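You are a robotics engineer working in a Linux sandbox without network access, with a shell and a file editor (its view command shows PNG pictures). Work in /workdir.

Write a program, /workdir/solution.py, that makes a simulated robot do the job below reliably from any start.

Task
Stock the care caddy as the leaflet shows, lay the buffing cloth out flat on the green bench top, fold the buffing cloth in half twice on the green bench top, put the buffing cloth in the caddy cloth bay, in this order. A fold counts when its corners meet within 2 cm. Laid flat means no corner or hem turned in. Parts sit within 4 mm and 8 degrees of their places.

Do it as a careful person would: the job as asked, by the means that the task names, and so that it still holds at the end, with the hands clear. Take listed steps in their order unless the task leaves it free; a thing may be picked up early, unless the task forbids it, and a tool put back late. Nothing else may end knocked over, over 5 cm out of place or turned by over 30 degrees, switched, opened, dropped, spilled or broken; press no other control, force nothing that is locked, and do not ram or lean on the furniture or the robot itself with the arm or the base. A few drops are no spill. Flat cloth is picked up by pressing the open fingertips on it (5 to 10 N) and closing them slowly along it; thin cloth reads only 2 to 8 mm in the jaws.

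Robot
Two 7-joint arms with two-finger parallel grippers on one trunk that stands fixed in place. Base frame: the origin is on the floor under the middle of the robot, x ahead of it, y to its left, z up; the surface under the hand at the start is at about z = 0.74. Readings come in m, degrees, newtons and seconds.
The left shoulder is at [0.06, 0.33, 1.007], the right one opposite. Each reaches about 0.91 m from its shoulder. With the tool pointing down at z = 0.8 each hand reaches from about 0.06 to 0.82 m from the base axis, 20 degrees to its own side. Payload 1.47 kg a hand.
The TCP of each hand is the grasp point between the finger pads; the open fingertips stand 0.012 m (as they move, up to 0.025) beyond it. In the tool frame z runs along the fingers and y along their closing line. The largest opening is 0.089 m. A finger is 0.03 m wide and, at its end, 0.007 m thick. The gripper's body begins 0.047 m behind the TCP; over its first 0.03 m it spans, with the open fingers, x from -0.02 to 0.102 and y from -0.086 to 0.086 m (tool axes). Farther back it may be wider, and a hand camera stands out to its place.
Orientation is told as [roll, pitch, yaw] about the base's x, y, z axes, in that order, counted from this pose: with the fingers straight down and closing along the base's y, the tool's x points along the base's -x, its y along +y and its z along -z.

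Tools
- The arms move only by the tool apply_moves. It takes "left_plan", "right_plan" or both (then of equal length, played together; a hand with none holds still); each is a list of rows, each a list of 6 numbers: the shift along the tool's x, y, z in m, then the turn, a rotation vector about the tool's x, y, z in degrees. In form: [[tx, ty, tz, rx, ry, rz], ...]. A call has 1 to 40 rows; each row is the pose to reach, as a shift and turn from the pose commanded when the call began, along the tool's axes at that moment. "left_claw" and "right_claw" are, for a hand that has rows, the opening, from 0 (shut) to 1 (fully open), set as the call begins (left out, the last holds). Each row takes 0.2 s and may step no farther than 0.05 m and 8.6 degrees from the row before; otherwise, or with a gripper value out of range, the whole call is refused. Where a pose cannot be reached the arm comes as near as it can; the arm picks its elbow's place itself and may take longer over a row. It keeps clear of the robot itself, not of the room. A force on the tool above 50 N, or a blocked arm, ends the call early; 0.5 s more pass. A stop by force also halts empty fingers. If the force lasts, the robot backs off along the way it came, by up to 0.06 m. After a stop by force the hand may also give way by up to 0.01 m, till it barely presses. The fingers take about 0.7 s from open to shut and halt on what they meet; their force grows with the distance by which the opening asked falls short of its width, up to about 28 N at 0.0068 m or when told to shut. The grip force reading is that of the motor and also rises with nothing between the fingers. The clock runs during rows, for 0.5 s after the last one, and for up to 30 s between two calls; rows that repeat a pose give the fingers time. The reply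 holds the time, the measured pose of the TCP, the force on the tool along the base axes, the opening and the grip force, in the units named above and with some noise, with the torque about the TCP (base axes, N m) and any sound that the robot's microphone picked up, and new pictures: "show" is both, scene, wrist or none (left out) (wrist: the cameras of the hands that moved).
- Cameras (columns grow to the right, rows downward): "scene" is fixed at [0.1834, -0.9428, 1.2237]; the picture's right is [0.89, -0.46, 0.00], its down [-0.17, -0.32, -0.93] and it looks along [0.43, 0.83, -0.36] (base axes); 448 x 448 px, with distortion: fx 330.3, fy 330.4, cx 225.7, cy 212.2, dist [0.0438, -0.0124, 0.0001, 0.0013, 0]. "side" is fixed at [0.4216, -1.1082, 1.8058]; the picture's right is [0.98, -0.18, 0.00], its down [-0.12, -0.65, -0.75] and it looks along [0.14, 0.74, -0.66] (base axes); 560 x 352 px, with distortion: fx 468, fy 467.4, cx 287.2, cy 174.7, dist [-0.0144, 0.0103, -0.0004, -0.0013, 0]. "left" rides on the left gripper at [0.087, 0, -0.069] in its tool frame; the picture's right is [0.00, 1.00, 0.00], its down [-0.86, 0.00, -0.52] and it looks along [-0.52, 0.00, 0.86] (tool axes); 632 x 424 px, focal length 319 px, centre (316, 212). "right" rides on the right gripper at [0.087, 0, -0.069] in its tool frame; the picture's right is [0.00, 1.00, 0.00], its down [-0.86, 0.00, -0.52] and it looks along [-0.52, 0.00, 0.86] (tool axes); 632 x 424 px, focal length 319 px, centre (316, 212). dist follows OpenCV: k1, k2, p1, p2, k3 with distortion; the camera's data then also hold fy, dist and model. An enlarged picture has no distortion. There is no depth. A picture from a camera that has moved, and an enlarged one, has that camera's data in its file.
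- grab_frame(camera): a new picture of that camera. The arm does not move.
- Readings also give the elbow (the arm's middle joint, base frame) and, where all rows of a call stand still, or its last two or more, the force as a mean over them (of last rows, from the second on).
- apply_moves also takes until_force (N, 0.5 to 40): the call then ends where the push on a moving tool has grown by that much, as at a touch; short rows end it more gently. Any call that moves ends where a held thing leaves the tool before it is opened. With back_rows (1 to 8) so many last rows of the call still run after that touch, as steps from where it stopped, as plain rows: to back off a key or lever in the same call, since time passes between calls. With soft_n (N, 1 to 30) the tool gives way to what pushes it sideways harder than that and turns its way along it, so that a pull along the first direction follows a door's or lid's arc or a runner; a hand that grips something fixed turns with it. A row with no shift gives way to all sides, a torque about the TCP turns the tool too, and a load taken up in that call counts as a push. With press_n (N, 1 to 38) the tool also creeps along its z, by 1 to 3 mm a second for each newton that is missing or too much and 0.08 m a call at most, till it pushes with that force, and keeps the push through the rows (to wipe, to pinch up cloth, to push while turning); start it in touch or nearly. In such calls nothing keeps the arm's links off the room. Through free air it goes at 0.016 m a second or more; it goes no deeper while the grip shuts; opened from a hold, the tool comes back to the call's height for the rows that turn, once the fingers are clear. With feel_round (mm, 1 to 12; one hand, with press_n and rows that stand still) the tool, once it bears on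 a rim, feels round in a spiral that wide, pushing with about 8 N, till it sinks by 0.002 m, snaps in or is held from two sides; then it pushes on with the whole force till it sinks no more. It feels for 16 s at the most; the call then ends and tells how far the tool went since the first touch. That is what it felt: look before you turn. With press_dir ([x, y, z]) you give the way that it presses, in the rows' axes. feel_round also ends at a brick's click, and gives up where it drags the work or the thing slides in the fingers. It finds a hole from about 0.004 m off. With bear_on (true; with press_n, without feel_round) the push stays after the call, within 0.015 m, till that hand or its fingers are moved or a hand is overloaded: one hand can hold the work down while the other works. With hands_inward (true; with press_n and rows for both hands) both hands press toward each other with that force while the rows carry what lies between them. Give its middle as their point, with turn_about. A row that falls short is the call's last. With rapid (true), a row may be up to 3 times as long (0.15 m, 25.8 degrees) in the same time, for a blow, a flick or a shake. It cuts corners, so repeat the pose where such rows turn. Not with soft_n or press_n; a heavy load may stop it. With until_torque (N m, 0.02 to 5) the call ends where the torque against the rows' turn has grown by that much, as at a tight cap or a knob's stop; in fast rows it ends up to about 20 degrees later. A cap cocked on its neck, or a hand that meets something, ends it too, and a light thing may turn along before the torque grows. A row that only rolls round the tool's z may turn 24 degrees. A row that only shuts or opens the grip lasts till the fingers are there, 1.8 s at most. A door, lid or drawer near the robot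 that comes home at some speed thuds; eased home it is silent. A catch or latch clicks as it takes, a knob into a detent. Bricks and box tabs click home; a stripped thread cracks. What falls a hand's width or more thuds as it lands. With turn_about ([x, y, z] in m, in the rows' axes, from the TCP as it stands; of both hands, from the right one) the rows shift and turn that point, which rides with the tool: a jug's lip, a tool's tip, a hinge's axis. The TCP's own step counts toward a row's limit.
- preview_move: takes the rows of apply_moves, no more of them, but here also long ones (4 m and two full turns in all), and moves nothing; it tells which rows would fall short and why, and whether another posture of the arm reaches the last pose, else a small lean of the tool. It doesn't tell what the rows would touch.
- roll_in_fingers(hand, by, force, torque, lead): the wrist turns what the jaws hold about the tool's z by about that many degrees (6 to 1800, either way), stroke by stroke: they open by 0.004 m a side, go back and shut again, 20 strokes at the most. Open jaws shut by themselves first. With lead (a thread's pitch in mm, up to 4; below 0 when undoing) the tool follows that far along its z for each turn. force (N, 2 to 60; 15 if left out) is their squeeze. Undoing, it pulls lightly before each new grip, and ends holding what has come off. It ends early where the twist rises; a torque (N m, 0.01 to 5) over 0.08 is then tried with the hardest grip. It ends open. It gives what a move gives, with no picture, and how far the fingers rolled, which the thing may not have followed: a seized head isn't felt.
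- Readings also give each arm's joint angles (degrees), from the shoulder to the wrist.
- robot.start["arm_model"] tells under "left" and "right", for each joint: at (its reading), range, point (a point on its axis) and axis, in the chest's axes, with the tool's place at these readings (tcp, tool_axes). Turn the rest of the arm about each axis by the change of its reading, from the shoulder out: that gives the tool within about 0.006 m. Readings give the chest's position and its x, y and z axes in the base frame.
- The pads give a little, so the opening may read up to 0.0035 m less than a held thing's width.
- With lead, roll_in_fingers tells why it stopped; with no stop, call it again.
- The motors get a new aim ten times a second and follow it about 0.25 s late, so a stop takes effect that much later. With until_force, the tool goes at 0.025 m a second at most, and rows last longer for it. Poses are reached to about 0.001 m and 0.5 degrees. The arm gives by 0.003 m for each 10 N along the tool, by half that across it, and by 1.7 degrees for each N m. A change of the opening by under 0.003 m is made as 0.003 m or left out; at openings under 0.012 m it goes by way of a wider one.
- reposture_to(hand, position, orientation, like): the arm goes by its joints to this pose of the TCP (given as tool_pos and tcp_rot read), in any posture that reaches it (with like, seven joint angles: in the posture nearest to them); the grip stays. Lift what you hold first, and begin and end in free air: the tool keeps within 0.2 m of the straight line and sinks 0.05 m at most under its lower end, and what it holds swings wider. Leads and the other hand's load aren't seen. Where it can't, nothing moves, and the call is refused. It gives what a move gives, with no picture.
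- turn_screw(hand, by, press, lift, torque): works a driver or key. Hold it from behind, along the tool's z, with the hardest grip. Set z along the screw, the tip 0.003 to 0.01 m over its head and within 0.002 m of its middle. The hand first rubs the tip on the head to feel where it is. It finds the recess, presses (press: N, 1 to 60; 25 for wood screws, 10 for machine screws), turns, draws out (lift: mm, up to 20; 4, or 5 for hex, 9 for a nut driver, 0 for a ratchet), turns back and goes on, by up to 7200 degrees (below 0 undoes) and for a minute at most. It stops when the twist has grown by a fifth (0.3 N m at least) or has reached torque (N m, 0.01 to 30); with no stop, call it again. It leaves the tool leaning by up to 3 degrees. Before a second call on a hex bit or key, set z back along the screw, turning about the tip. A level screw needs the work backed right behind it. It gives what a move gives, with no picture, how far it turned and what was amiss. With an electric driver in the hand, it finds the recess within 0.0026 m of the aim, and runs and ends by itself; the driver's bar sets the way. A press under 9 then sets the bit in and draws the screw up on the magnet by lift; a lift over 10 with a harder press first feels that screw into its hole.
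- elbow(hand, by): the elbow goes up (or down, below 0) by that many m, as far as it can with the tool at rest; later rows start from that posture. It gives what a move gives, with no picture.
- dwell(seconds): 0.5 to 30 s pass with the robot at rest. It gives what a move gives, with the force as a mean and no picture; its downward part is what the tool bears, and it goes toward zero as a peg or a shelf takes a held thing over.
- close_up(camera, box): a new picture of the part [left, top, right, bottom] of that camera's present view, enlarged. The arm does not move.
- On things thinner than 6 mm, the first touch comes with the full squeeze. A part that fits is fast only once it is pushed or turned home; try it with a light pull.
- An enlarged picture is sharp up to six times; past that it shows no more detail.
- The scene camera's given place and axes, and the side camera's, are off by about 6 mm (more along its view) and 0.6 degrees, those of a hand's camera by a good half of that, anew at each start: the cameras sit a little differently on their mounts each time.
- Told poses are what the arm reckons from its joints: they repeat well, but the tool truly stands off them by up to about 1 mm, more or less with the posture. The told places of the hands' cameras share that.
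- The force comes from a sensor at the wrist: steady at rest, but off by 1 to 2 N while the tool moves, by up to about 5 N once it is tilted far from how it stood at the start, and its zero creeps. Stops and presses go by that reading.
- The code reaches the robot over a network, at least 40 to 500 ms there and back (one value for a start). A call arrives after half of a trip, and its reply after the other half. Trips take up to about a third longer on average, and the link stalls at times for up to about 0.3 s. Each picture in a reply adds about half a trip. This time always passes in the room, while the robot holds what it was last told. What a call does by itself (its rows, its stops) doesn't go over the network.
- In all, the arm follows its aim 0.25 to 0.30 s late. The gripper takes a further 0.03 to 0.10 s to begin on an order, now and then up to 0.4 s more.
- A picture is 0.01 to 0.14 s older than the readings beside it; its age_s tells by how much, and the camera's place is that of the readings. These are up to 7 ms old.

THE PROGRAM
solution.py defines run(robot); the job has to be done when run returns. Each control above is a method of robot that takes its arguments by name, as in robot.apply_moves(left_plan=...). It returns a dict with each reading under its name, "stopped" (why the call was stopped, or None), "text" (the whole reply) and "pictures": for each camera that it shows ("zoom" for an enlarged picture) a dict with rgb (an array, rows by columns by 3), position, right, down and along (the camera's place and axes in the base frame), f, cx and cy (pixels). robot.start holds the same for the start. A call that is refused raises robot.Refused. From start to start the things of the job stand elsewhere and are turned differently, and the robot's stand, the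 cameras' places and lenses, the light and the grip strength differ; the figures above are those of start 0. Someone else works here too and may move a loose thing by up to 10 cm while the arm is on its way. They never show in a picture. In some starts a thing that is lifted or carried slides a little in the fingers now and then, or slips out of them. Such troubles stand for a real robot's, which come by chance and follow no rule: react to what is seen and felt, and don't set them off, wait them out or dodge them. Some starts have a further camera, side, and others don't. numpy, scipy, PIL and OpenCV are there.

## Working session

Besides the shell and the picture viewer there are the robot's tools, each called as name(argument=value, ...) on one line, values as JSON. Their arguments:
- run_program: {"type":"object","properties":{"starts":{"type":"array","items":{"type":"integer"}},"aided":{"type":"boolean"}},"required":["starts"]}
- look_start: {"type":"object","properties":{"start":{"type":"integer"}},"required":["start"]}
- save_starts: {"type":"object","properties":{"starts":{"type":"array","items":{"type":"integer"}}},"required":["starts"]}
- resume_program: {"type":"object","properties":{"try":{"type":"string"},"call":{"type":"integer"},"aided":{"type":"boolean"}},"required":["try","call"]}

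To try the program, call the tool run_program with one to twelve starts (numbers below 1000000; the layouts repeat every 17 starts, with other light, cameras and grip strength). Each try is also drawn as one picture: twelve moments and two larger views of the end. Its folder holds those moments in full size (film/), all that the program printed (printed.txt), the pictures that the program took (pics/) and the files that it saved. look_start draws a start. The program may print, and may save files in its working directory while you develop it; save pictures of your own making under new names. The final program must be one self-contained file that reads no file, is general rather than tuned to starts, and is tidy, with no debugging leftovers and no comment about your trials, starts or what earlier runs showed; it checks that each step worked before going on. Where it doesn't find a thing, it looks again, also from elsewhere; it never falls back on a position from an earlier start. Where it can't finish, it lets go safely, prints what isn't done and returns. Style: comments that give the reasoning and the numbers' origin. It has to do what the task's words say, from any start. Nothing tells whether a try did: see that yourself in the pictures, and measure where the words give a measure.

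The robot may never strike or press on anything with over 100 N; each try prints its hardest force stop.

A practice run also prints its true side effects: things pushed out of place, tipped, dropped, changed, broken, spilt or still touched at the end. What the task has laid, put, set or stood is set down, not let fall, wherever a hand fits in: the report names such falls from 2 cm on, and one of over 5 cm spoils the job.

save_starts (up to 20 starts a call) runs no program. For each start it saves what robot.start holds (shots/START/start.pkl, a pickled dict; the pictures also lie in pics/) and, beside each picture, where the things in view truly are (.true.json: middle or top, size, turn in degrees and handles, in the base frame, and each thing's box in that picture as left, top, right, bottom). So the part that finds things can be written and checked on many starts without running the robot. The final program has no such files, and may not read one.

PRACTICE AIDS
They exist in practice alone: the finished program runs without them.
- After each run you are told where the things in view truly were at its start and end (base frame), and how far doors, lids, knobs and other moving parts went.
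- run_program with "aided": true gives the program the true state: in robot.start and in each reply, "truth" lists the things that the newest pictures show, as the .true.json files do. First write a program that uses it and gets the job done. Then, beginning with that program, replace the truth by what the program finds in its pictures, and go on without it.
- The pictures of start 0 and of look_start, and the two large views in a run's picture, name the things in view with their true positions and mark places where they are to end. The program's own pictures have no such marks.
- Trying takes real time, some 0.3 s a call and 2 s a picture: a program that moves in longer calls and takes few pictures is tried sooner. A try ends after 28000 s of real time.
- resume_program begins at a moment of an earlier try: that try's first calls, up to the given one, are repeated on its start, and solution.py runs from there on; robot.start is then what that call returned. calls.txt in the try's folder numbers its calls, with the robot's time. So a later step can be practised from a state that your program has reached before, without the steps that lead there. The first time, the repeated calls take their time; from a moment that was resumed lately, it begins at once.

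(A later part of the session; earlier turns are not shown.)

```bash
cd /workdir; cp -r dev dev_bak22; wc -l dev/*.py dbg.py; cat mk.sh; cat dev/a_motion.py dev/h_run.py
```

```text
   445 dev/a_motion.py
   211 dev/b_view.py
    51 dev/c1.py
    21 dev/c2.py
    10 dev/c3.py
   481 dev/c_find.py
   305 dev/d_bench.py
    43 dev/dbg.py
    27 dev/e1.py
    34 dev/e2.py
    10 dev/e3.py
    10 dev/e3h.py
    21 dev/e4.py
    16 dev/e5.py
   429 dev/e_stock.py
     2 dev/ed.py
   183 dev/f_cloth.py
    34 dev/fake.py
    13 dev/fitik.py
   911 dev/g_cloth.py
    15 dev/h_run.py
    33 dev/kin0.py
    38 dev/ld.py
    61 dev/lib0.py
    15 dev/m2.py
    26 dev/mkres.py
     4 dev/quiet.py
    18 dev/r1.py
    10 dev/r2.py
    23 dev/r3.py
    13 dev/res.py
    18 dev/rows.py
    15 dev/show.py
    21 dev/story.py
    29 dev/sum.py
     8 dev/t_br.py
    39 dev/t_cad.py
     6 dev/t_cal.py
     9 dev/t_cm.py
    25 dev/t_col.py
    26 dev/t_col2.py
    12 dev/t_edge.py
     8 dev/t_er.py
    19 dev/t_f1.py
    13 dev/t_f2.py
    22 dev/t_f3.py
     7 dev/t_find.py
    12 dev/t_h2.py
    19 dev/t_heap.py
     7 dev/t_ih.py
    19 dev/t_item.py
    16 dev/t_item2.py
    10 dev/t_kin.py
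    13 dev/t_l.py
     5 dev/t_l2.py
    18 dev/t_l3.py
    15 dev/t_lay.py
    18 dev/t_m.py
     9 dev/t_near.py
     8 dev/t_o.py
    15 dev/t_off.py
    66 dev/t_plan.py
    11 dev/t_prof.py
    12 dev/t_prof2.py
    14 dev/t_reach.py
    11 dev/t_rect.py
     7 dev/t_rep.py
    18 dev/t_rep2.py
     9 dev/t_rep3.py
    15 dev/t_rep4.py
     6 dev/t_s.py
    40 dev/t_stat.py
    21 dev/t_tab.py
    13 dev/t_two.py
    16 dev/t_two2.py
     6 dev/t_two3.py
    14 dev/t_two4.py
    21 dev/t_v.py
     6 dev/t_w.py
    13 dev/t_w23.py
     4 dev/t_who.py
    31 dev/t_why.py
    19 dev/t_why2.py
    31 dev/t_why3.py
    17 dev/t_why4.py
    12 dev/t_wood.py
     6 dev/t_ws.py
     1 dev/v.py
    25 dev/wp.py
    21 dev/wr.py
    25 dev/x0.py
    14 dev/x1.py
    10 dev/x10.py
    32 dev/x11.py
    14 dev/x12.py
    11 dev/x13.py
    14 dev/x14.py
    14 dev/x15.py
    10 dev/x16.py
    18 dev/x17.py
    22 dev/x18.py
    32 dev/x19.py
    21 dev/x2.py
    22 dev/x20.py
    25 dev/x21.py
    10 dev/x22.py
    55 dev/x23.py
    36 dev/x24.py
    68 dev/x25.py
    16 dev/x26.py
    37 dev/x27.py
    95 dev/x28.py
    15 dev/x29.py
    28 dev/x3.py
    25 dev/x30.py
    17 dev/x31.py
    24 dev/x32.py
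    30 dev/x33.py
    30 dev/x34.py
    15 dev/x35.py
     9 dev/x36.py
    11 dev/x37.py
    27 dev/x4.py
    36 dev/x5.py
    32 dev/x6.py
     9 dev/x7.py
    23 dev/x8.py
    18 dev/x9.py
    10 dev/xs.py
  5420 total
#!/bin/sh
cd /workdir/dev && cat [a-h]_*.py dbg.py "$@" > ../solution.py && python3 -m py_compile ../solution.py && wc -l ../solution.py
import contextlib
import itertools

import cv2
import numpy as np
from scipy import ndimage, optimize
from scipy.spatial.distance import cdist
from scipy.spatial.transform import Rotation

HANDS = ("left", "right")
OTHER = {"left": "right", "right": "left"}
UP = np.array([0.0, 0.0, 1.0])
BENCH = 0.74                                # height of the bench top, as given

# ---------------------------------------------------------------------------
# The hand, from the robot's description
# ---------------------------------------------------------------------------
FINGERS_DOWN = np.diag([-1.0, 1.0, -1.0])   # tool axes at roll = pitch = yaw = 0
FULL_OPENING = 0.089
CAMERA_AT = np.array([0.087, 0.0, -0.069])  # in the tool's frame


class Failed(Exception):
    """A step could not be done; the text says which."""


def tip_length(opening):
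    """How far the fingertips stand beyond the TCP. They swing on links, from
    0.012 m when open to 0.025 m (the values between: touched on the bench)."""
    return float(np.interp(opening, [0.0, 0.022, 0.044, 0.067, 0.089],
                           [0.0242, 0.025, 0.0237, 0.0195, 0.012]))


def hand_boxes(opening):
    """The hand as boxes (two corners each, tool frame), measured in pictures
    of one hand taken by the other. The first ten are the fingers and their links."""
    tip, pad = tip_length(opening), opening / 2
    finger = [(0.0, 0.008, 0.008), (0.008, 0.040, 0.014), (0.040, 0.052, 0.024),
              (0.052, 0.064, 0.033), (0.064, 0.095, 0.044)]     # from and to (behind the tip), thickness
    boxes = [[(-0.016, side * pad, tip - end), (0.016, side * (pad + thick), tip - start)]
             for side in (1, -1) for start, end, thick in finger]
    boxes += [[(-0.024, -0.053, -0.100), (0.030, 0.053, -0.047)],     # body
              [(-0.038, -0.053, -0.190), (0.038, 0.053, -0.100)],
              [(-0.058, -0.016, -0.122), (-0.030, 0.016, -0.080)],    # box on its back
              [(0.030, -0.006, -0.130), (0.075, 0.006, -0.090)],      # the camera and its stalk
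              [(0.073, -0.016, -0.100), (0.112, 0.016, -0.063)]]
    return np.array(boxes)


def box_points(box, spacing):
    """Points on a box's faces, corners included, at most `spacing` apart."""
    counts = np.ceil(np.abs(box[1] - box[0]) / spacing).astype(int) + 1
    index = np.indices(counts).reshape(3, -1).T
    index = index[((index == 0) | (index == counts - 1)).any(1)]
    return box[0] + index / (counts - 1) * (box[1] - box[0])


def hand_points(opening, spacing=0.011):
    return np.vstack([box_points(box, spacing) for box in hand_boxes(opening)])


class Block:
    """An obstacle: a box whose upright edges are rounded by `radius`, so also a cylinder."""

    def __init__(self, centre, axes, half, radius=0.0):
        self.centre, self.axes, self.half, self.radius = centre, axes, np.array(half), radius

    def points(self):
        return self.centre + box_points(np.array([-self.half, self.half]), 0.05) @ self.axes.T

    def distance(self, points):
        beyond = np.maximum(np.abs((points - self.centre) @ self.axes) - self.half, 0)
        sideways = np.maximum(np.hypot(beyond[..., 0], beyond[..., 1]) - self.radius, 0)
        return np.hypot(sideways, beyond[..., 2])


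def turn(axis, angle):
    """Rotation matrix about a unit axis, angle in radians (Rodrigues)."""
    x, y, z = axis
    cross = np.array([[0, -z, y], [z, 0, -x], [-y, x, 0]])
    return np.eye(3) + np.sin(angle) * cross + (1 - np.cos(angle)) * cross @ cross


def rotvec(matrix):
    return Rotation.from_matrix(matrix).as_rotvec()


def heading(degrees):
    """Level unit vector at that angle from the base's x."""
    return np.array([np.cos(np.radians(degrees)), np.sin(np.radians(degrees)), 0.0])


def bearing(vector):
    return float(np.degrees(np.arctan2(vector[1], vector[0])))


def wrap(degrees, period=360.0):
    return (degrees + period / 2) % period - period / 2


def unit(vector):
    return np.asarray(vector, float) / max(np.linalg.norm(vector), 1e-9)


def at(xy, z):
    return np.array([xy[0], xy[1], z], float)


def attitude(yaw, lean=0.0, toward=0.0):
    """Tool axes: fingers down, turned by yaw, then leant so that the tips
    swing by `lean` degrees toward the heading `toward`."""
    return (turn(np.cross(heading(toward), UP), np.radians(lean))
            @ turn(UP, np.radians(yaw)) @ FINGERS_DOWN)


# ---------------------------------------------------------------------------
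# Kinematics. The robot does not keep its arms off the room, so every path is
# first played through on this model.
# ---------------------------------------------------------------------------
class Chain:
    """One arm, built from robot.start["arm_model"]."""

    HAND = hand_points(0.06, spacing=0.035)

    def __init__(self, model, chest):
        self.zero = np.radians(model["at"])
        self.limits = np.radians(model["range"])
        self.points = np.array(model["point"]) + chest
        self.axes = np.array([unit(a) for a in model["axis"]])
        self.tcp = np.array(model["tcp"]) + chest
        self.tool = np.array(model["tool_axes"]).T
        self.shoulder = self.points[0]

    def forward(self, q):
        """TCP, tool axes, and each joint's point and axis at the angles q."""
        rot, shift = np.eye(3), np.zeros(3)
        points, axes = np.empty((7, 3)), np.empty((7, 3))
        for i in range(7):
            points[i] = rot @ self.points[i] + shift
            axes[i] = rot @ self.axes[i]
            rot = rot @ turn(self.axes[i], q[i] - self.zero[i])
            shift = points[i] - rot @ self.points[i]
        return rot @ self.tcp + shift, rot @ self.tool, points, axes

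    @staticmethod
    def swivel(points):
        """Angle of the elbow about the line shoulder-wrist; 0 is on top, and
        it grows toward the robot's left."""
        line = unit(points[4] - points[0])
        left = unit(np.cross(UP, line))
        elbow = points[3] - points[0]
        return np.arctan2(elbow @ left, elbow @ np.cross(line, left))

    def solve(self, q, pos, rot, swivel=None, rounds=8):
        """Joint angles for a pose by least-norm steps from q, which is how
        the robot itself picks its elbow. None if the pose is not reached."""
        q = np.array(q, float)
        for _ in range(rounds):
            p, r, points, axes = self.forward(q)
            error = np.r_[pos - p, rotvec(rot @ r.T)]
            jac = np.vstack([np.cross(axes, p - points).T, axes.T])
            if swivel is not None:
                now = self.swivel(points)
                slope = [(self.swivel(self.forward(q + 1e-4 * e)[2]) - now) / 1e-4
                         for e in np.eye(7)]
                jac = np.vstack([jac, 0.2 * np.array(slope)])
                error = np.r_[error, 0.2 * (swivel - now)]
            if np.abs(error).max() < 3e-4:
                return q
            step = jac.T @ np.linalg.solve(jac @ jac.T + 1e-5 * np.eye(len(error)), error)
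            q += step * min(1.0, 0.4 / np.abs(step).max())
        return None

    def posture(self, pos, rot, swivel, like=None):
        """Joint angles with the elbow above, swung by `swivel` (radians). The shoulder's three
        joints can put it there in two ways; the one is taken that is nearer to the angles `like`."""
        azimuth = np.radians(bearing(pos - self.shoulder))
        sense = self.axes[0][2]        # the left arm counts its odd joints the other way
        side = np.sign(swivel)
        seed = np.array([sense * (azimuth + 1.3 * side), 0.5 * abs(side),
                         -sense * 1.3 * side, 1.9, 0.0, 1.2, 0.0])
        r = self.forward(seed)[1]
        seed[6] = sense * np.arctan2(rot[:, 0] @ r[:, 1], rot[:, 0] @ r[:, 0])
        q = self.solve(seed, pos, rot, swivel, rounds=40)
        if q is None:
            return None
        twins = np.array([q, np.r_[q[0] + np.pi, -q[1], q[2] + np.pi, q[3:]]])
        twins[:, 0::2] = wrap(twins[:, 0::2], 2 * np.pi)
        if like is None or np.argmin(np.abs(twins - like)[:, :3].sum(1)) == 0:
            return twins[0]
        return self.solve(twins[1], pos, rot, swivel)

    def spheres(self, q):
        """Centres and radii of spheres round the links and on the hand. The
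        housings at the elbow stand 0.115 m out to one side, those at the wrist 0.08 m."""
        p, r, points, axes = self.forward(q)
        elbow, wrist = points[3], points[4]
        housing = elbow + 0.07 * axes[3]
        arm = [elbow, housing, points[2], 0.6 * housing + 0.4 * wrist, 0.3 * elbow + 0.7 * wrist,
               wrist + 0.035 * axes[5], wrist - 0.035 * axes[5], points[6]]
        return (np.vstack([arm, p - 0.21 * r[:, 2], p + self.HAND @ r.T]),
                np.r_[np.full(9, 0.048), np.zeros(len(self.HAND))])


def between(start, goal, share, spin):
    """The pose part of the way from start to goal. `spin` adds whole turns
    about the fingers' axis, to go round the way that joint 7 has room for."""
    (p0, r0), (p1, r1) = start, goal
    axis = np.cross(r0[:, 2], r1[:, 2])
    swing = np.arctan2(np.linalg.norm(axis), r0[:, 2] @ r1[:, 2])
    axis = unit(axis)
    rest = (turn(axis, swing) @ r0).T @ r1
    twist = np.arctan2(rest[1, 0], rest[0, 0]) + 2 * np.pi * spin
    return (p0 + share * (p1 - p0), turn(axis, share * swing) @ r0 @ turn(UP, share * twist),
            np.degrees(np.hypot(swing, twist)))


class Rig:
    """The robot, moved by poses in the base frame."""

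    # Swivels of the elbows to choose from, the usual one first. The left elbow leans inward, away
    # from the wall, and so far that the upper arm does not pass the upright, where it could flip.
    SWIVELS = {"left": np.radians([-30, -45, -37, -60, -15, -75, 20, 40]), "right": np.radians([0, -25, -50, 20])}
    # Room kept to the joints' ends (degrees): near them the robot swings its elbow.
    MARGIN = np.radians([[12, 12, 12, 22, 12, 12, 35], [12, 12, 12, 10, 12, 12, 35]])

    def __init__(self, robot):
        self.robot = robot
        self.now = robot.start
        chest = np.array(robot.start["chest position"])
        self.chain = {h: Chain(robot.start["arm_model"][h], chest) for h in HANDS}
        self.mount = {h: np.zeros(6) for h in HANDS}   # the cameras' errors, once measured
        self.light = {}                                # the green top's colour in each
        self.wall_y = None
        self.obstacles = []      # Blocks that the whole arm keeps off

    def call(self, name, **args):
        reply = getattr(self.robot, name)(**args)
        if "left_tool_pos" in reply:
            self.now = reply
        return reply

    def pose(self, hand):
        rot = Rotation.from_euler("xyz", self.now[hand + "_tcp_rot"], degrees=True)
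        return np.array(self.now[hand + "_tool_pos"]), rot.as_matrix() @ FINGERS_DOWN

    def joints(self):
        return {h: np.radians(self.now[h + "_joint angles"]) for h in HANDS}

    def opening(self, hand):
        return self.now[hand + "_gripper_width"]

    # -- planning -------------------------------------------------------------
    def off_the_room(self, centres, radii):
        """The least distance of these spheres from the wall and the obstacles."""
        wall = np.inf if self.wall_y is None else (self.wall_y - centres[:, 1] - radii).min()
        return min([wall] + [(block.distance(centres) - radii).min() for block in self.obstacles])

    def room(self, joints, hands):
        """The least distance of these arms from the wall, the obstacles and the other arm. The
        robot itself halts where a link comes within 0.03 m of the other arm, so that much is taken off."""
        spheres = {h: self.chain[h].spheres(joints[h]) for h in HANDS}
        (left, left_radii), (right, right_radii) = spheres.values()
        link = (left_radii[:, None] + right_radii) > 0
        least = (cdist(left, right) - left_radii[:, None] - right_radii - np.where(link, 0.035, 0.012)).min()
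        return min([least] + [self.off_the_room(*spheres[h]) for h in hands])

    def slack(self, joints, hands):
        """The least room that any joint has beyond its margin (radians). An upper arm that
        comes upright with the elbow bent sideways can flip over, so that counts as an end too."""
        least = np.inf
        for q, limits in ((joints[h], self.chain[h].limits) for h in hands):
            upright = max(abs(q[1]) - np.radians(15), 0.6 - abs(np.sin(q[2])))
            least = min(least, upright, (np.array([q - limits[:, 0], limits[:, 1] - q]) - self.MARGIN).min())
        return least

    def follow(self, joints, rows, lenient=False):
        """Joint angles after the hands' rows, or None if an arm falls short or comes
        too near a joint's end or an obstacle (unless it is leaving). What was planned
        is done leniently, as an elbow is never quite where the plan had it."""
        slack = min(self.slack(joints, rows) - 0.03, 0) - 0.12 * lenient
        room = min(self.room(joints, rows) - 0.004, 0.008) - 0.004 * lenient
        joints = dict(joints)
        for poses in zip(*rows.values()):
            for hand, pose in zip(rows, poses):
                joints[hand] = self.chain[hand].solve(joints[hand], *pose)
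                if joints[hand] is None:
                    return None
            if self.slack(joints, rows) < slack or self.room(joints, rows) < room:
                return None
        return joints

    def way(self, paths, joints=None, lenient=False):
        """The whole turns about the fingers (see `between`) with which the hands get along
        their paths, and the joint angles then; None for both if they can't."""
        joints = joints or self.joints()
        starts = {h: self.chain[h].forward(joints[h])[:2] for h in paths}
        for turns in itertools.product((0, 1, -1), repeat=len(paths)):
            spins = dict(zip(paths, turns))
            end = self.follow(joints, self.rows(starts, paths, 0.05, 12.0, spins), lenient)
            if end is not None:
                return spins, end
        return None, None

    def harmless(self, paths):
        """Whether the arms touch nothing on these paths, though they may fall short or swing their elbows."""
        for hand, poses in self.rows({h: self.pose(h) for h in paths}, paths, 0.01, 4.0).items():
            chain, q = self.chain[hand], self.joints()[hand]
            least = min(self.off_the_room(*chain.spheres(q)) - 0.002, 0.02)
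            for pose in poses:
                nearer = chain.solve(q, *pose)
                q = q if nearer is None else nearer
                if self.off_the_room(*chain.spheres(q)) < least:
                    return False
        return True

    def postures(self, poses, choices=None, room=0.012):
        """One after another, the joint angles that put these hands at their poses with that much room."""
        found = {h: {} for h in poses}
        orders = itertools.product(*(range(len(self.SWIVELS[h][:choices])) for h in poses))
        for order in sorted(orders, key=sum):
            joints = self.joints()
            for hand, i in zip(poses, order):
                if i not in found[hand]:
                    usual = found[hand].get(0)
                    q = self.chain[hand].posture(*poses[hand], self.SWIVELS[hand][i], usual)
                    # The elbow has to get there from its usual place without the upper arm passing the upright.
                    found[hand][i] = None if i and q is not None and q[1] * usual[1] < 0 and abs(usual[1]) > 0.26 else q
                joints[hand] = found[hand][i]
                if found[hand].get(0) is None:      # out of reach, whatever the elbow does
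                    return
            if all(q is not None for q in joints.values()):
                if self.slack(joints, poses) >= 0 and self.room(joints, poses) >= room:
                    yield joints

    def rehearsals(self, paths, choices=None, room=0.012):
        """One after another, the joint angles at the paths' first poses from which the hands get through the rest."""
        starts = {h: path[0] for h, path in paths.items()}
        rows = self.rows(starts, {h: path[1:] for h, path in paths.items()}, 0.06, 15.0)
        return (joints for joints in self.postures(starts, choices, room) if self.follow(joints, rows) is not None)

    def rehearse(self, paths, choices=None):
        return next(self.rehearsals(paths, choices), None)

    def fits(self, hand, poses):
        """Whether the hand, in its usual posture, can go through these poses."""
        return self.rehearse({hand: poses}, choices=1) is not None

    @staticmethod
    def rows(starts, paths, step, degrees, spins=None):
        """The hands' paths, cut alike into rows of at most step and degrees."""
        here = dict(starts)
        rows = {h: [] for h in paths}
        for i in range(len(next(iter(paths.values())))):
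            spin = {h: spins[h] if spins and i == 0 else 0 for h in paths}
            count = max(max(np.linalg.norm(paths[h][i][0] - here[h][0]) / step,
                            between(here[h], paths[h][i], 0, spin[h])[2] / degrees) for h in paths)
            count = max(1, int(np.ceil(count)))
            for h in paths:
                rows[h] += [between(here[h], paths[h][i], k / count, spin[h])[:2]
                            for k in range(1, count + 1)]
                here[h] = paths[h][i]
        return rows

    # -- moving ---------------------------------------------------------------
    def play(self, paths, step=0.04, degrees=8.0, hold=0, grip=None, anyway=False, **options):
        """Move the hands together through their lists of (position, axes).
        `anyway` is for short moves, such as letting go, that need not go well as long as they are harmless."""
        spins = self.way(paths)[0] or self.way(paths, lenient=True)[0]
        if spins is None and not (anyway and self.harmless(paths)):
            raise Failed(f"there is no clear way for the {' and '.join(paths)} arm")
        starts = {h: self.pose(h) for h in paths}
        rows = {h: r + r[-1:] * hold for h, r in self.rows(starts, paths, step, degrees, spins).items()}
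        for first in range(0, len(next(iter(rows.values()))), 40):
            for h in paths:
                pos, rot = starts[h]
                part = rows[h][first:first + 40]
                options[h + "_plan"] = [np.r_[(p - pos) @ rot, np.degrees(rotvec(rot.T @ r))].tolist()
                                        for p, r in part]
                if grip is not None:
                    options[h + "_claw"] = float(np.clip(grip / FULL_OPENING, 0, 1))
                starts[h] = part[-1]
            reply = self.call("apply_moves", **options)
            if reply["stopped"]:
                break
        return reply

    def go(self, hand, pos, rot=None, **options):
        rot = self.pose(hand)[1] if rot is None else rot
        return self.play({hand: [(np.asarray(pos, float), rot)]}, **options)

    def grip(self, hands, opening, rows=1, **options):
        """Set the opening (m) with the arms at rest."""
        for h in [hands] if isinstance(hands, str) else hands:
            options[h + "_plan"] = [[0.0] * 6] * rows
            options[h + "_claw"] = float(np.clip(opening / FULL_OPENING, 0, 1))
        return self.call("apply_moves", **options)

    def swing_elbow(self, hand, goal=None, tolerance=8.0):
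        """Bring the elbow to where it is at the joint angles `goal`, or to its usual place. The robot goes there
        by its joints; the tool then dips by 15 mm in a step of 25 degrees, or by 2.5 mm in one of 10. From a posture of
        another kind it swings wide, which is only done high above the things: False if it is not done for that reason."""
        chain, (pos, rot), joints = self.chain[hand], self.pose(hand), self.joints()
        now = chain.swivel(chain.forward(joints[hand])[2])
        swivel = self.SWIVELS[hand][0] if goal is None else chain.swivel(chain.forward(goal)[2])
        last = chain.posture(pos, rot, swivel, goal)
        if last is None or np.abs(last - joints[hand]).max() < np.radians(tolerance):
            return True
        if self.slack({**joints, hand: last}, [hand]) < -0.2 or self.room({**joints, hand: last}, [hand]) < 0:
            return True
        steps, step = [joints[hand]], np.radians(10 if pos[2] < BENCH + 0.07 else 25)
        for value in np.linspace(now, swivel, int(np.ceil(abs(swivel - now) / step)) + 1)[1:-1]:
            q = chain.solve(steps[-1], pos, rot, value, rounds=30)
            if q is not None and self.slack({hand: q}, [hand]) > -0.15:
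                steps.append(q)
        steps.append(last)
        for passed in (np.linspace(a, b, 9) for a, b in zip(steps, steps[1:])):
            swept = np.array([chain.spheres(q)[0][-len(chain.HAND):] for q in passed])
            room = min(self.room({**joints, hand: q}, [hand]) for q in passed)
            if np.abs(swept - swept[0]).max() > 0.03 and (swept[..., 2].min() < BENCH + 0.14 or room < -0.03):
                return False
        try:
            for q in steps[1:]:
                self.call("reposture_to", hand=hand, position=pos.tolist(),
                          orientation=list(self.now[hand + "_tcp_rot"]), like=np.degrees(q).tolist())
        except self.robot.Refused:
            pass        # nothing has moved then, and the next move is checked from where the elbow is
        return True

    def prepare(self, paths):
        """Swing the elbows, if need be, so that the hands get along these paths. False if they can't."""
        if self.way(paths)[0] is not None:
            return True
        room = min(self.room(self.joints(), paths) - 0.004, 0.012)
        for joints in itertools.islice(self.rehearsals({h: [self.pose(h)] + p for h, p in paths.items()}, room=room), 3):
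            for hand in paths:
                self.swing_elbow(hand, joints[hand], 2.0)
            if self.way(paths)[0] is not None:
                return True
        return self.way(paths, lenient=True)[0] is not None

    def insist(self, *choices, **options):
        """A short move that has to be made: the first of these paths that is clear, or else is harmless."""
        tests = (lambda paths: self.way(paths, lenient=True)[0], self.prepare, self.harmless)
        return self.play(next((paths for test in tests for paths in choices if test(paths)), choices[0]), anyway=True, **options)


# ---------------------------------------------------------------------------
# The job
# ---------------------------------------------------------------------------
def run(robot):
    bench, undone = Bench(robot), "stocking the caddy, and all that is to be done with the cloth"
    try:
        bench.look_round()
        Stocker(bench).stock()
        undone = "folding the cloth and putting it away"
        Cloth(bench).stow()
    except (Failed, robot.Refused) as trouble:
        print(f"Not done: {undone}; {trouble}.")
    bench.stand_back()wc: dbg.py: No such file or directory
```

```bash
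cd /workdir; cat dev/g_cloth.py | head -420
```

```text
# ---------------------------------------------------------------------------
# Handling the cloth
# ---------------------------------------------------------------------------
def fingertips(point, rot):
    """The hand's pose with its nearly shut fingertips at that point. When it leans,
    the tips (0.03 by 0.024 m) come lowest with one corner, so that goes there."""
    low = -np.sign(rot[2, 0]) * rot[:, 0]
    corner = at(min(0.011, 0.065 * abs(low[2])) * low, 0.014 * low[2] - 0.012 * abs(rot[2, 1]))
    return point - tip_length(0.01) * rot[:, 2] - corner, rot


def part_of(paths, first, last):
    return {hand: path[first:last] for hand, path in paths.items()}


class Fingers:
    """Plans and makes the hands' moves with the cloth. A path is a list of poses: above the
    place where the fingers take hold, on that place, and then on to where they let go."""

    BITE = 0.045        # the fingers are set down this far apart: a much shorter span will not buckle
    PRESS = 7.0         # N, of the 5 to 10 that the task gives
    WIDE, FIRM = 0.061, 13.0        # the same for two layers: they take a longer span, and the lower one more grip
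    LIGHT = 2.5         # N: too little to drag the lower of two layers along
    BESIDE = 0.008      # a finger that is to miss the cloth is set down this far from its edge
    BARE = 0.001        # the jaws read more than this on any cloth,
    PLEAT = 0.0018      # more than this on a pleat,
    SINGLE = 0.0037     # and no more than this on a pleat of one layer
    DOUBLE = 0.0028     # and more than this on a pleat of two
    LAYER = 0.0014      # the height of a layer under a fingertip
    # For a scoop of so many layers: the push (N), the most that the hand is tipped (radians), and the
    # range of the jaws' reading. The edge comes up as a pleat or, half as thick, upright.
    SCOOPS = {1: (5, 0.03, 0.0012, 0.0048), 2: (7, 0.12, 0.0023, 0.0068), 4: (10, 0.035, 0.005, 0.02)}
    BENT = np.radians(36)       # an elbow that is bent less leaves the arm no reach in reserve

    def __init__(self, bench):
        self.bench, self.rig = bench, bench.rig
        self.front = bench.caddy.pose[0] - 0.25 if bench.front is None else bench.front
        self.holding = []       # the hands that have the cloth

    def fingertip(self, hand):
        pos, rot = self.rig.pose(hand)
        return pos + tip_length(0.01) * rot[:, 2]

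    def held(self, hands=None):
        return all(self.rig.opening(hand) > self.BARE for hand in hands or self.holding)

    # -- planning -----------------------------------------------------------------------
    def clear(self, pose, opening):
        hand, (pos, rot) = hand_points(opening, 0.02), pose
        # `fingertips` has reckoned with the length of the shut fingers.
        pos = pos + (tip_length(0.01) - tip_length(opening)) * rot[:, 2]
        points = pos + hand @ rot.T
        # The caddy's place is known to some 3 mm; a finger that is lower than its rim keeps twice that from it.
        rim = self.bench.caddy.distance(at((0, 0), Caddy.TOP - 0.008) + points[points[:, 2] < Caddy.TOP - 0.006] * (1, 1, 0))
        return (self.bench.clearance(hand, [(pos + 0.004 * UP, rot)]) > 0.002 and rim.min(initial=1) > 0.006
                and all(block.distance(points).min() > 0.012 for block in self.rig.obstacles))

    def reach(self, hand, point, yaw, opening, partner, least):
        """The pose with the fingertips at the point, leant as little as its reach and the room allow; or None. To press
        on the cloth both fingertips have to be level, so there it leans only about the closing line. With the other hand close by
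        at the heading `partner`, the wrist leans away from it, by `least` degrees at least; and away from the trunk, to spare the elbow."""
        rig, outward = self.rig, at(point - self.rig.chain[hand].shoulder, 0)
        toward = bearing(outward) + 180 * (np.linalg.norm(outward) < 0.45) if partner is None else partner
        tilt = 0 if partner is None else np.radians(np.interp(point[0], (0.2, 0.4), (30, 0))) * abs(heading(partner)[1])
        if point[2] < self.bench.caddy.height(point) + 0.003:
            toward, tilt = yaw + 180 * (abs(wrap(toward - yaw)) > 90), 0
        for lean in range(least, 41, 10):
            pose = fingertips(point, turn(heading(90), tilt) @ attitude(yaw, lean, toward))
            q = rig.chain[hand].posture(*pose, rig.SWIVELS[hand][0])
            if q is None or q[3] < self.BENT or rig.off_the_room(*rig.chain[hand].spheres(q)) < 0.012:
                continue
            if rig.slack({hand: q}, [hand]) > 0.04 and self.clear(pose, opening):
                return pose
        return None

    def route(self, hand, points, yaw, turned=0.0, openings=(BITE, 0.02), partner=None, least=0, turning=(1, 3)):
        """The path on which a hand comes down on the first point and goes through the others, turning by so many degrees
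        between the two poses that `turning` numbers; or None. The openings are those at the first point and at the last."""
        poses = []
        aside = (0, -0.07 * (hand == "right" and "left" in self.holding), 0)     # from under the left forearm
        for i, point in enumerate([at(points[0], HOVER - 0.04) + aside] + points):
            by = np.interp(i, turning, (0, turned))
            opening = openings[0] if i < 2 else openings[1] if i == len(points) else 0.01
            lean = np.broadcast_to(least, len(points) + 1)[i]
            poses.append(self.reach(hand, point, yaw + by, opening, None if partner is None else partner + by, lean))
            if poses[-1] is None or points[0][0] < self.front + 0.005:
                return None
        return poses

    def routes(self, hand, points, closing, *args, **options):
        """The paths for fingers that close along that heading, with the camera on either side; the more upright first."""
        yaws = sorted((closing + 90, closing - 90), key=lambda yaw: abs(wrap(yaw - 205)))
        routes = filter(None, (self.route(hand, points, yaw, *args, **options) for yaw in yaws))
        return sorted(routes, key=lambda poses: round(poses[1][1][2, 2], 1))

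    def plan(self, routes):
        """Of each hand's routes, the first that go together, and the joint angles to begin them with."""
        for order in sorted(itertools.product(*(range(len(r)) for r in routes.values())), key=sum):
            paths = {hand: routes[hand][i] for hand, i in zip(routes, order)}
            joints = self.rig.rehearse(paths)
            if joints is not None:
                return paths, joints
        return None

    def plan_for_one(self, points, *args, **options):
        """A plan for the hand that stays more upright on its way through the points; or None."""
        options = [(round(path[1][1][2, 2] + path[-1][1][2, 2], 2), hand, path) for hand in HANDS[::-1]
                   for path in self.routes(hand, points, *args, **options)]
        for _, hand, path in sorted(options, key=lambda o: o[0]):
            self.bench.park(OTHER[hand])
            plan = self.plan({hand: [path]})
            if plan is not None:
                return plan
        return None

    # -- taking hold ----------------------------------------------------------------------
    def bring(self, paths, joints, bite):
        """Bring the fingertips, that far open, to 0.02 m above the paths' second poses."""
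        bench, rig = self.bench, self.rig
        hands = [hand for hand in HANDS[::-1] if hand in paths]

        def travel(order):
            for hand in order:
                for raised in (0, 0.15, 0):
                    bench.travel(hand, (paths[hand][0][0] + raised * UP, paths[hand][0][1]), grip=bite)
                    if rig.swing_elbow(hand, joints[hand]) and not raised:
                        break

        try:
            travel(hands)
        except Failed:      # the hand that came first is in the other's way
            if self.holding:
                raise
            bench.park("right")
            travel(hands[::-1])
        rig.play(self.above(paths, bite, 0.02), step=0.03)

    @staticmethod
    def above(paths, bite, height):
        return {hand: [(path[1][0] + (height + tip_length(bite) - tip_length(0.01)) * UP, path[1][1])] for hand, path in paths.items()}

    def touch(self, paths, bite, press):
        self.rig.play(self.above(paths, bite, 0.003), step=0.005, until_force=4)
        self.holding = self.holding + list(paths)
        self.rig.grip(list(paths), bite, rows=4, press_n=press)

    def press_on(self, paths, joints, bite, press):
        """Set the open fingertips on the cloth, at the paths' second poses."""
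        self.bring(paths, joints, bite)
        self.touch(paths, bite, press)

    def pinch(self, paths, joints, press, thickest=1.0):
        """Pinch up the cloth from above. False, with the cloth smoothed down again and the hands
        clear, if a hand has nothing, or only the bare hem, which would slip out; or too much."""
        rig, hands = self.rig, list(paths)
        self.press_on(paths, joints, self.BITE, press)
        rig.grip(hands, 0.0, rows=5, press_n=press)
        self.debug("shut", hands)
        empty = [hand for hand in hands if rig.opening(hand) <= self.PLEAT]
        if empty and press == self.LIGHT:
            for opening in (self.BITE, 0.0):
                rig.grip(empty, opening, rows=5, press_n=self.PRESS)
            self.debug("shut", hands)
        if all(self.PLEAT < rig.opening(hand) <= thickest for hand in hands):
            return True
        rig.grip(hands, self.BITE, rows=4, press_n=3)
        self.lift_off(hands)
        return False

    def pinch_double(self, paths, joints, first, thickest):
        """Take both layers of the strip by its middle line. The first hand pinches at the fold, which ties the two,
        pressing hard till they have buckled. Raised a little, the strip stands up as a ridge, one layer nested in
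        the other. That tends to veer off the middle line, so the other hand is set down on its flanks and herds it
        back. It shuts in the air: on the bench it would draw in more of the upper layer. False, with the hands
        clear, if the first pleat is of one layer only, or thicker than it may be."""
        rig, second, still, narrow = self.rig, OTHER[first], {first: np.zeros(3)}, 0.05
        self.bring(paths, joints, self.WIDE)
        rig.grip(second, FULL_OPENING)
        self.debug("before", [])
        self.touch({first: paths[first]}, self.WIDE, self.FIRM)
        self.slide(still, self.WIDE - np.array([0, 0.005, 0.013, 0.025]), self.FIRM)
        self.debug("ridge", [first])
        self.slide(still, np.linspace(self.WIDE - 0.025, 0.013, 3), 6)
        rig.grip(first, 0.0, rows=5, press_n=6)
        self.debug("shut", [first])
        if not self.DOUBLE < rig.opening(first) < thickest:
            self.slide(still, np.linspace(0.012, self.WIDE + 0.01, 4), 5)
            self.lift_off()
            return False
        self.debug("pleat", [])
        rig.insist({first: paths[first][2:3]}, step=0.015)
        self.debug("tent", [first])
        self.holding, (pos, rot) = list(HANDS), paths[second][2]
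        rig.go(second, pos - 0.04 * UP, rot, step=0.005, until_force=2, anyway=True)
        self.debug("flanks", [second])
        self.slide({second: np.zeros(3)}, np.linspace(FULL_OPENING, narrow, 4), 3)
        self.debug("herded", [second])
        for deeper in (0, 0.01):
            rig.grip(second, narrow, rows=2)
            rig.insist({second: [(pos - deeper * UP, rot)]}, step=0.02)
            rig.grip(second, 0.03, rows=1)
            rig.grip(second, 0.0, rows=3)
            self.debug("shut", [second])
            if rig.opening(second) > self.PLEAT:
                break
        self.debug("both", [])
        return True

    def slide(self, stays, openings, press, rotation=None):
        """Go from the first of these openings through the others, pressing on the cloth. Of each hand, the
        finger on the side `stays` remains where it is. `rotation` gives the hand's axes at each opening."""
        rig = self.rig
        for before, opening in zip(openings, openings[1:]):
            paths = {}
            for hand, stay in stays.items():
                pos, rot = rig.pose(hand)
                side, after = np.sign(rot[:, 1] @ stay) / 2, rot if rotation is None else rotation(hand, opening)
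                finger = pos + rot @ (0, side * before, tip_length(before))
                paths[hand] = [(finger - after @ (0, side * opening, tip_length(opening)), after)]
            rig.play(paths, step=0.011, grip=opening, hold=1, anyway=True, press_n=press)

    def scoop_point(self, edge, inward, taken):
        return at(edge + (taken - self.BESIDE) / 2 * inward, self.bench.caddy.height(edge + taken * inward))

    def scoop(self, plan, inwards, taken, layers):
        """Pinch up all the layers at an edge; from above, a pinch gets the top one alone. One finger holds them down, and
        the other, set on the bench beside the edge, pushes them up into a pleat. False, with the hands clear, if that fails."""
        rig, bite, (paths, joints), hands = self.rig, taken + self.BESIDE, plan, list(inwards)
        press, steepest, thinnest, thickest = self.SCOOPS[layers]

        def tipped(hand, opening):
            """So that the outer finger stays on the bench, lower than the inner one by the layers' height."""
            angle = min(layers * self.LAYER / (opening + 0.007), steepest)
            return turn(np.cross(inwards[hand], UP), angle) @ paths[hand][1][1]

        down = {hand: [path[0], (path[1][0] + tip_length(bite) * (path[1][1] - tipped(hand, bite))[:, 2], tipped(hand, bite))]
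                for hand, path in paths.items()}
        self.press_on(down, joints, bite, press)
        self.slide(inwards, np.linspace(bite, 0, int(bite / 0.01) + 2), press, tipped)
        rig.grip(hands, 0, rows=4, press_n=press)
        self.debug("scoop", hands)
        # The hem may butt on the outer finger and prop the jaws open. Met aslant, it folds.
        for hand, twist in itertools.product(hands, (20, -20)):
            if rig.opening(hand) > thickest:
                rig.grip(hand, 0.02, rows=3, press_n=2)
                rot = turn(UP, np.radians(twist)) @ tipped(hand, 0.02)
                rig.go(hand, self.fingertip(hand) - tip_length(0.01) * rot[:, 2], rot, anyway=True)
                rig.grip(hand, 0, rows=5, press_n=press)
                self.debug("scoop", [hand])
        if all(thinnest < rig.opening(hand) <= thickest for hand in hands):
            return True
        self.undo(inwards, taken)
        return False

    def undo(self, inwards, taken):
        """Open from a scoop as it was shut, which spreads the pleat out again."""
        self.slide(inwards, np.linspace(0.012, taken + self.BESIDE + 0.01, 4), 3)
        self.lift_off()

    def stroke(self, strokes, press=5):
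        """For each hand a point and a heading: one finger holds the cloth down there, and
        the other strokes it that way as the hand opens. False if that is out of reach."""
        openings = (0.013, 0.033, 0.052, 0.068, 0.08, FULL_OPENING)
        routes = {hand: self.routes(hand, [point, point + 0.038 * heading(way)], way, openings=(openings[0], openings[-1]))
                  for hand, (point, way) in strokes.items()}
        if "right" not in strokes and routes["left"]:
            self.bench.park("right")
        plan = self.plan(routes)
        if plan is None:
            return False
        self.debug("wipe", [], *[(*point[:2], way / 1e3) for point, way in strokes.values()])
        stays = {hand: -heading(way) for hand, (_, way) in strokes.items()}

        def tipped(hand, opening):
            """So that the finger that holds is lower, and bears more, than the one that strokes."""
            return turn(np.cross(UP, stays[hand]), min(0.0012 / (opening + 0.007), 0.03)) @ plan[0][hand][1][1]

        paths = {hand: [above, (pos + tip_length(0.01) * (rot - tipped(hand, 0))[:, 2], tipped(hand, 0))]
                 for hand, (above, (pos, rot), _) in plan[0].items()}
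        self.press_on(paths, plan[1], bite=openings[0], press=press)
        self.slide(stays, openings, press, tipped)
        self.lift_off()
        return True

    def feel(self, plan):
        """The heights of the shut fingertips pressed on each place of the path. Each layer under them adds to it."""
        rig, ((hand, path),), heights = self.rig, plan[0].items(), []
        self.press_on(*plan, bite=0.0, press=5)
        for pos, rot in path[1:]:
            if heights:
                rig.insist({hand: [(rig.pose(hand)[0] + 0.03 * UP, rot), (pos + 0.03 * UP, rot), (pos + 0.012 * UP, rot)]}, step=0.03)
                rig.go(hand, pos, rot, step=0.005, until_force=4, anyway=True)
            rig.grip(hand, 0.0, rows=5, press_n=5)
            heights.append(rig.pose(hand)[0][2] - pos[2])
        self.lift_off()
        return heights

    # -- carrying and letting go ----------------------------------------------------------
    def carry(self, paths, step=0.02):
        """Move the hands that hold the cloth. Where it slips from one, they go on all the same:
        every path ends with the cloth on the bench, well back from the edge."""
        for _ in range(3):
            if not self.rig.prepare(paths):
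                raise Failed("the arms have no clear way with the cloth")
            stopped = self.rig.play(paths, step=step)["stopped"]
            self.debug("carried", list(paths))
            if not stopped:
                return
            if self.held():
                break
            paths = part_of(paths, -2, None)
        raise Failed("an arm was stopped with the cloth")

    def unroll(self, paths, pat=False):
        """Open a little, and go on to the paths' last poses: the finger that trails pushes the pleat over."""
        hands = list(paths)
        self.debug("laid", hands)
        self.rig.grip(hands, 0.02, rows=2)
        self.rig.insist(part_of(paths, -1, None), step=0.01)
        if pat:
            self.rig.grip(hands, 0.02, rows=6, press_n=self.PRESS)
        self.lift_off(hands)

    def lift_off(self, hands=None):
        rig, hands = self.rig, hands or self.holding
        self.holding = [hand for hand in self.holding if hand not in hands]
        paths = {}
        for hand in hands:
            # A wrist at full stretch cannot rise; leaning the fingers outward brings it nearer.
            pos, rot = rig.pose(hand)
            lean = np.clip(np.radians(55) - rig.joints()[hand][3], 0, 0.2)
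            paths[hand] = [(pos + 0.05 * UP, turn(unit(np.cross(pos - rig.chain[hand].shoulder, UP)), lean) @ rot)]
        rig.insist(paths, step=0.02)

    def set_down(self):
        """Lower what the hands still hold onto the bench, and let it go."""
        rig = self.rig
        for hand in self.holding:
            pos, rot = rig.pose(hand)
            path = {hand: [fingertips(at((max(pos[0], self.front + 0.1), pos[1]), self.bench.caddy.height(pos) + 0.02), rot)]}
            if path[hand][0][0][2] < pos[2] and rig.prepare(path):
                rig.play(path, step=0.02, until_force=8)
        if self.holding:
            rig.grip(self.holding, self.BITE, rows=2)
            self.lift_off()


class Cloth(Fingers):
    """Lays the cloth flat, folds it and puts it away, with a look at it between any two moves.

    A pinch leaves a pleat in the jaws. So a hem is always carried over the rest of the cloth, which then trails
    behind the hands, and they go on when they have opened: the pleat unrolls forward, and no hem stays turned in."""

    HANGING = SIDE - Fingers.BITE               # from a pinch at a hem, so much hangs; the rest is in the jaws
    DRAWN = SIDE * np.sqrt(2) - Fingers.BITE    # and so much from a pinch at a corner
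    ROUND = 900         # s: opening an untidy fold, laying the cloth flat and folding it again may take so long
    PATIENCE = 5000     # s on the robot's clock; for the last round of it, an untidy second fold is put away too

    def __init__(self, bench):
        super().__init__(bench)
        # The cloth's place is on the green top between the caddy and the wall, with room for a finger
        # all round. `near` is the x of its near hem, where the elbows still bend well, and `right` the y of its right one.
        self.near = max(self.front + 0.033, 0.29)
        self.right = 0.05 + max(bench.caddy.point((s * Caddy.HALF[0], Caddy.HALF[1]), 0)[1] for s in (1, -1))
        self.middle = np.array([self.near + SIDE / 2, self.right + SIDE / 2, BENCH])
        # Drawn up over the bench's edge, 0.02 m in front of the green top, a hanging hem is combed
        # straight. The hands lower it at this x, as far out as the robot's own stand leaves room.
        self.edge = max(self.front - 0.055, 0.19)
        self.aside = max(self.right - 0.13, 0)      # close to its shoulder, the left arm is cramped any farther left
        self.spot = self.middle + (0.06, 0.03, 0)      # where to look for it first
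        self.spent = []         # since it was last moved: points by which it could not be taken,
        self.wiped = []         # where it was wiped (from its middle) with its area before that,
        self.shifts = 0         # how often it has been slid along,
        self.misses = 0         # and how often a scoop has been tried at it
        self.known = []         # where its own corners are known to lie
        self.cornered = []      # the hands that hold it by one of its own corners, the surest last
        self.joins = 0          # how often a hand has reached for it since both were free
        self.way = heading(0)   # the way along which it was last trailed
        self.rest = None        # the path on which a hand that has kept its hold would have let go
        self.opened = False     # whether it lay mostly open already before it was last laid
        self.folds = None       # how often it has been folded since it lay flat; None if it is in disorder
        self.spines = []        # the ways that its folds face

    def moved(self, spot):
        self.spot, self.rest = spot, None
        self.spent, self.wiped, self.known, self.shifts, self.misses = [], [], [], 0, 0

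    # -- seeing -------------------------------------------------------------------
    def viewpoint(self, hand, spot):
        """A pose of that hand whose camera has the spot half a metre below it and 8 degrees
        above its axis, which is the middle of what the fingers leave free; or None."""
        own = -1 if hand == "left" else 1
        options = itertools.product((0, 0.08, 0.16, 0.24), (20, 30, 40, 10), (0.52, 0.45), 180 + own * np.array([0, 25, 50]))
        options = sorted(options, key=lambda o: np.hypot(o[0], 0.008 * (o[1] - 24)) - o[2])
        # The robot itself keeps a hand's camera farther from the other forearm than the model does.
        for room, (aside, lean, height, yaw) in itertools.product((0.09, 0.05) if self.holding else (0.05,), options):
            rot = attitude(yaw, lean, yaw + 180)
            eye = at(spot, BENCH + height) + height * np.tan(np.radians(lean - 23)) * heading(yaw) + aside * heading(yaw + 90 * own)
            pose = eye - rot @ CAMERA_AT, rot
            joints = next(self.rig.postures({hand: pose}, choices=1, room=room), None)
            if joints is not None and joints[hand][3] > self.BENT:
                return pose
        return None

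    def hover(self, spot):
        """Bring a free hand's camera over the spot; the right one's is the better known. Gives that hand."""
        for hand in HANDS[::-1]:
            if hand not in self.holding:
                if not self.holding:
                    self.bench.park(OTHER[hand])
                pose = self.viewpoint(hand, spot)
                if pose is not None:
                    self.bench.travel(hand, pose, grip=FULL_OPENING, hold=1)
                    return hand
        raise Failed("no hand can get its camera over the cloth")

    def outline(self, hand, view, z):
        rig, other = self.rig, OTHER[hand]
```

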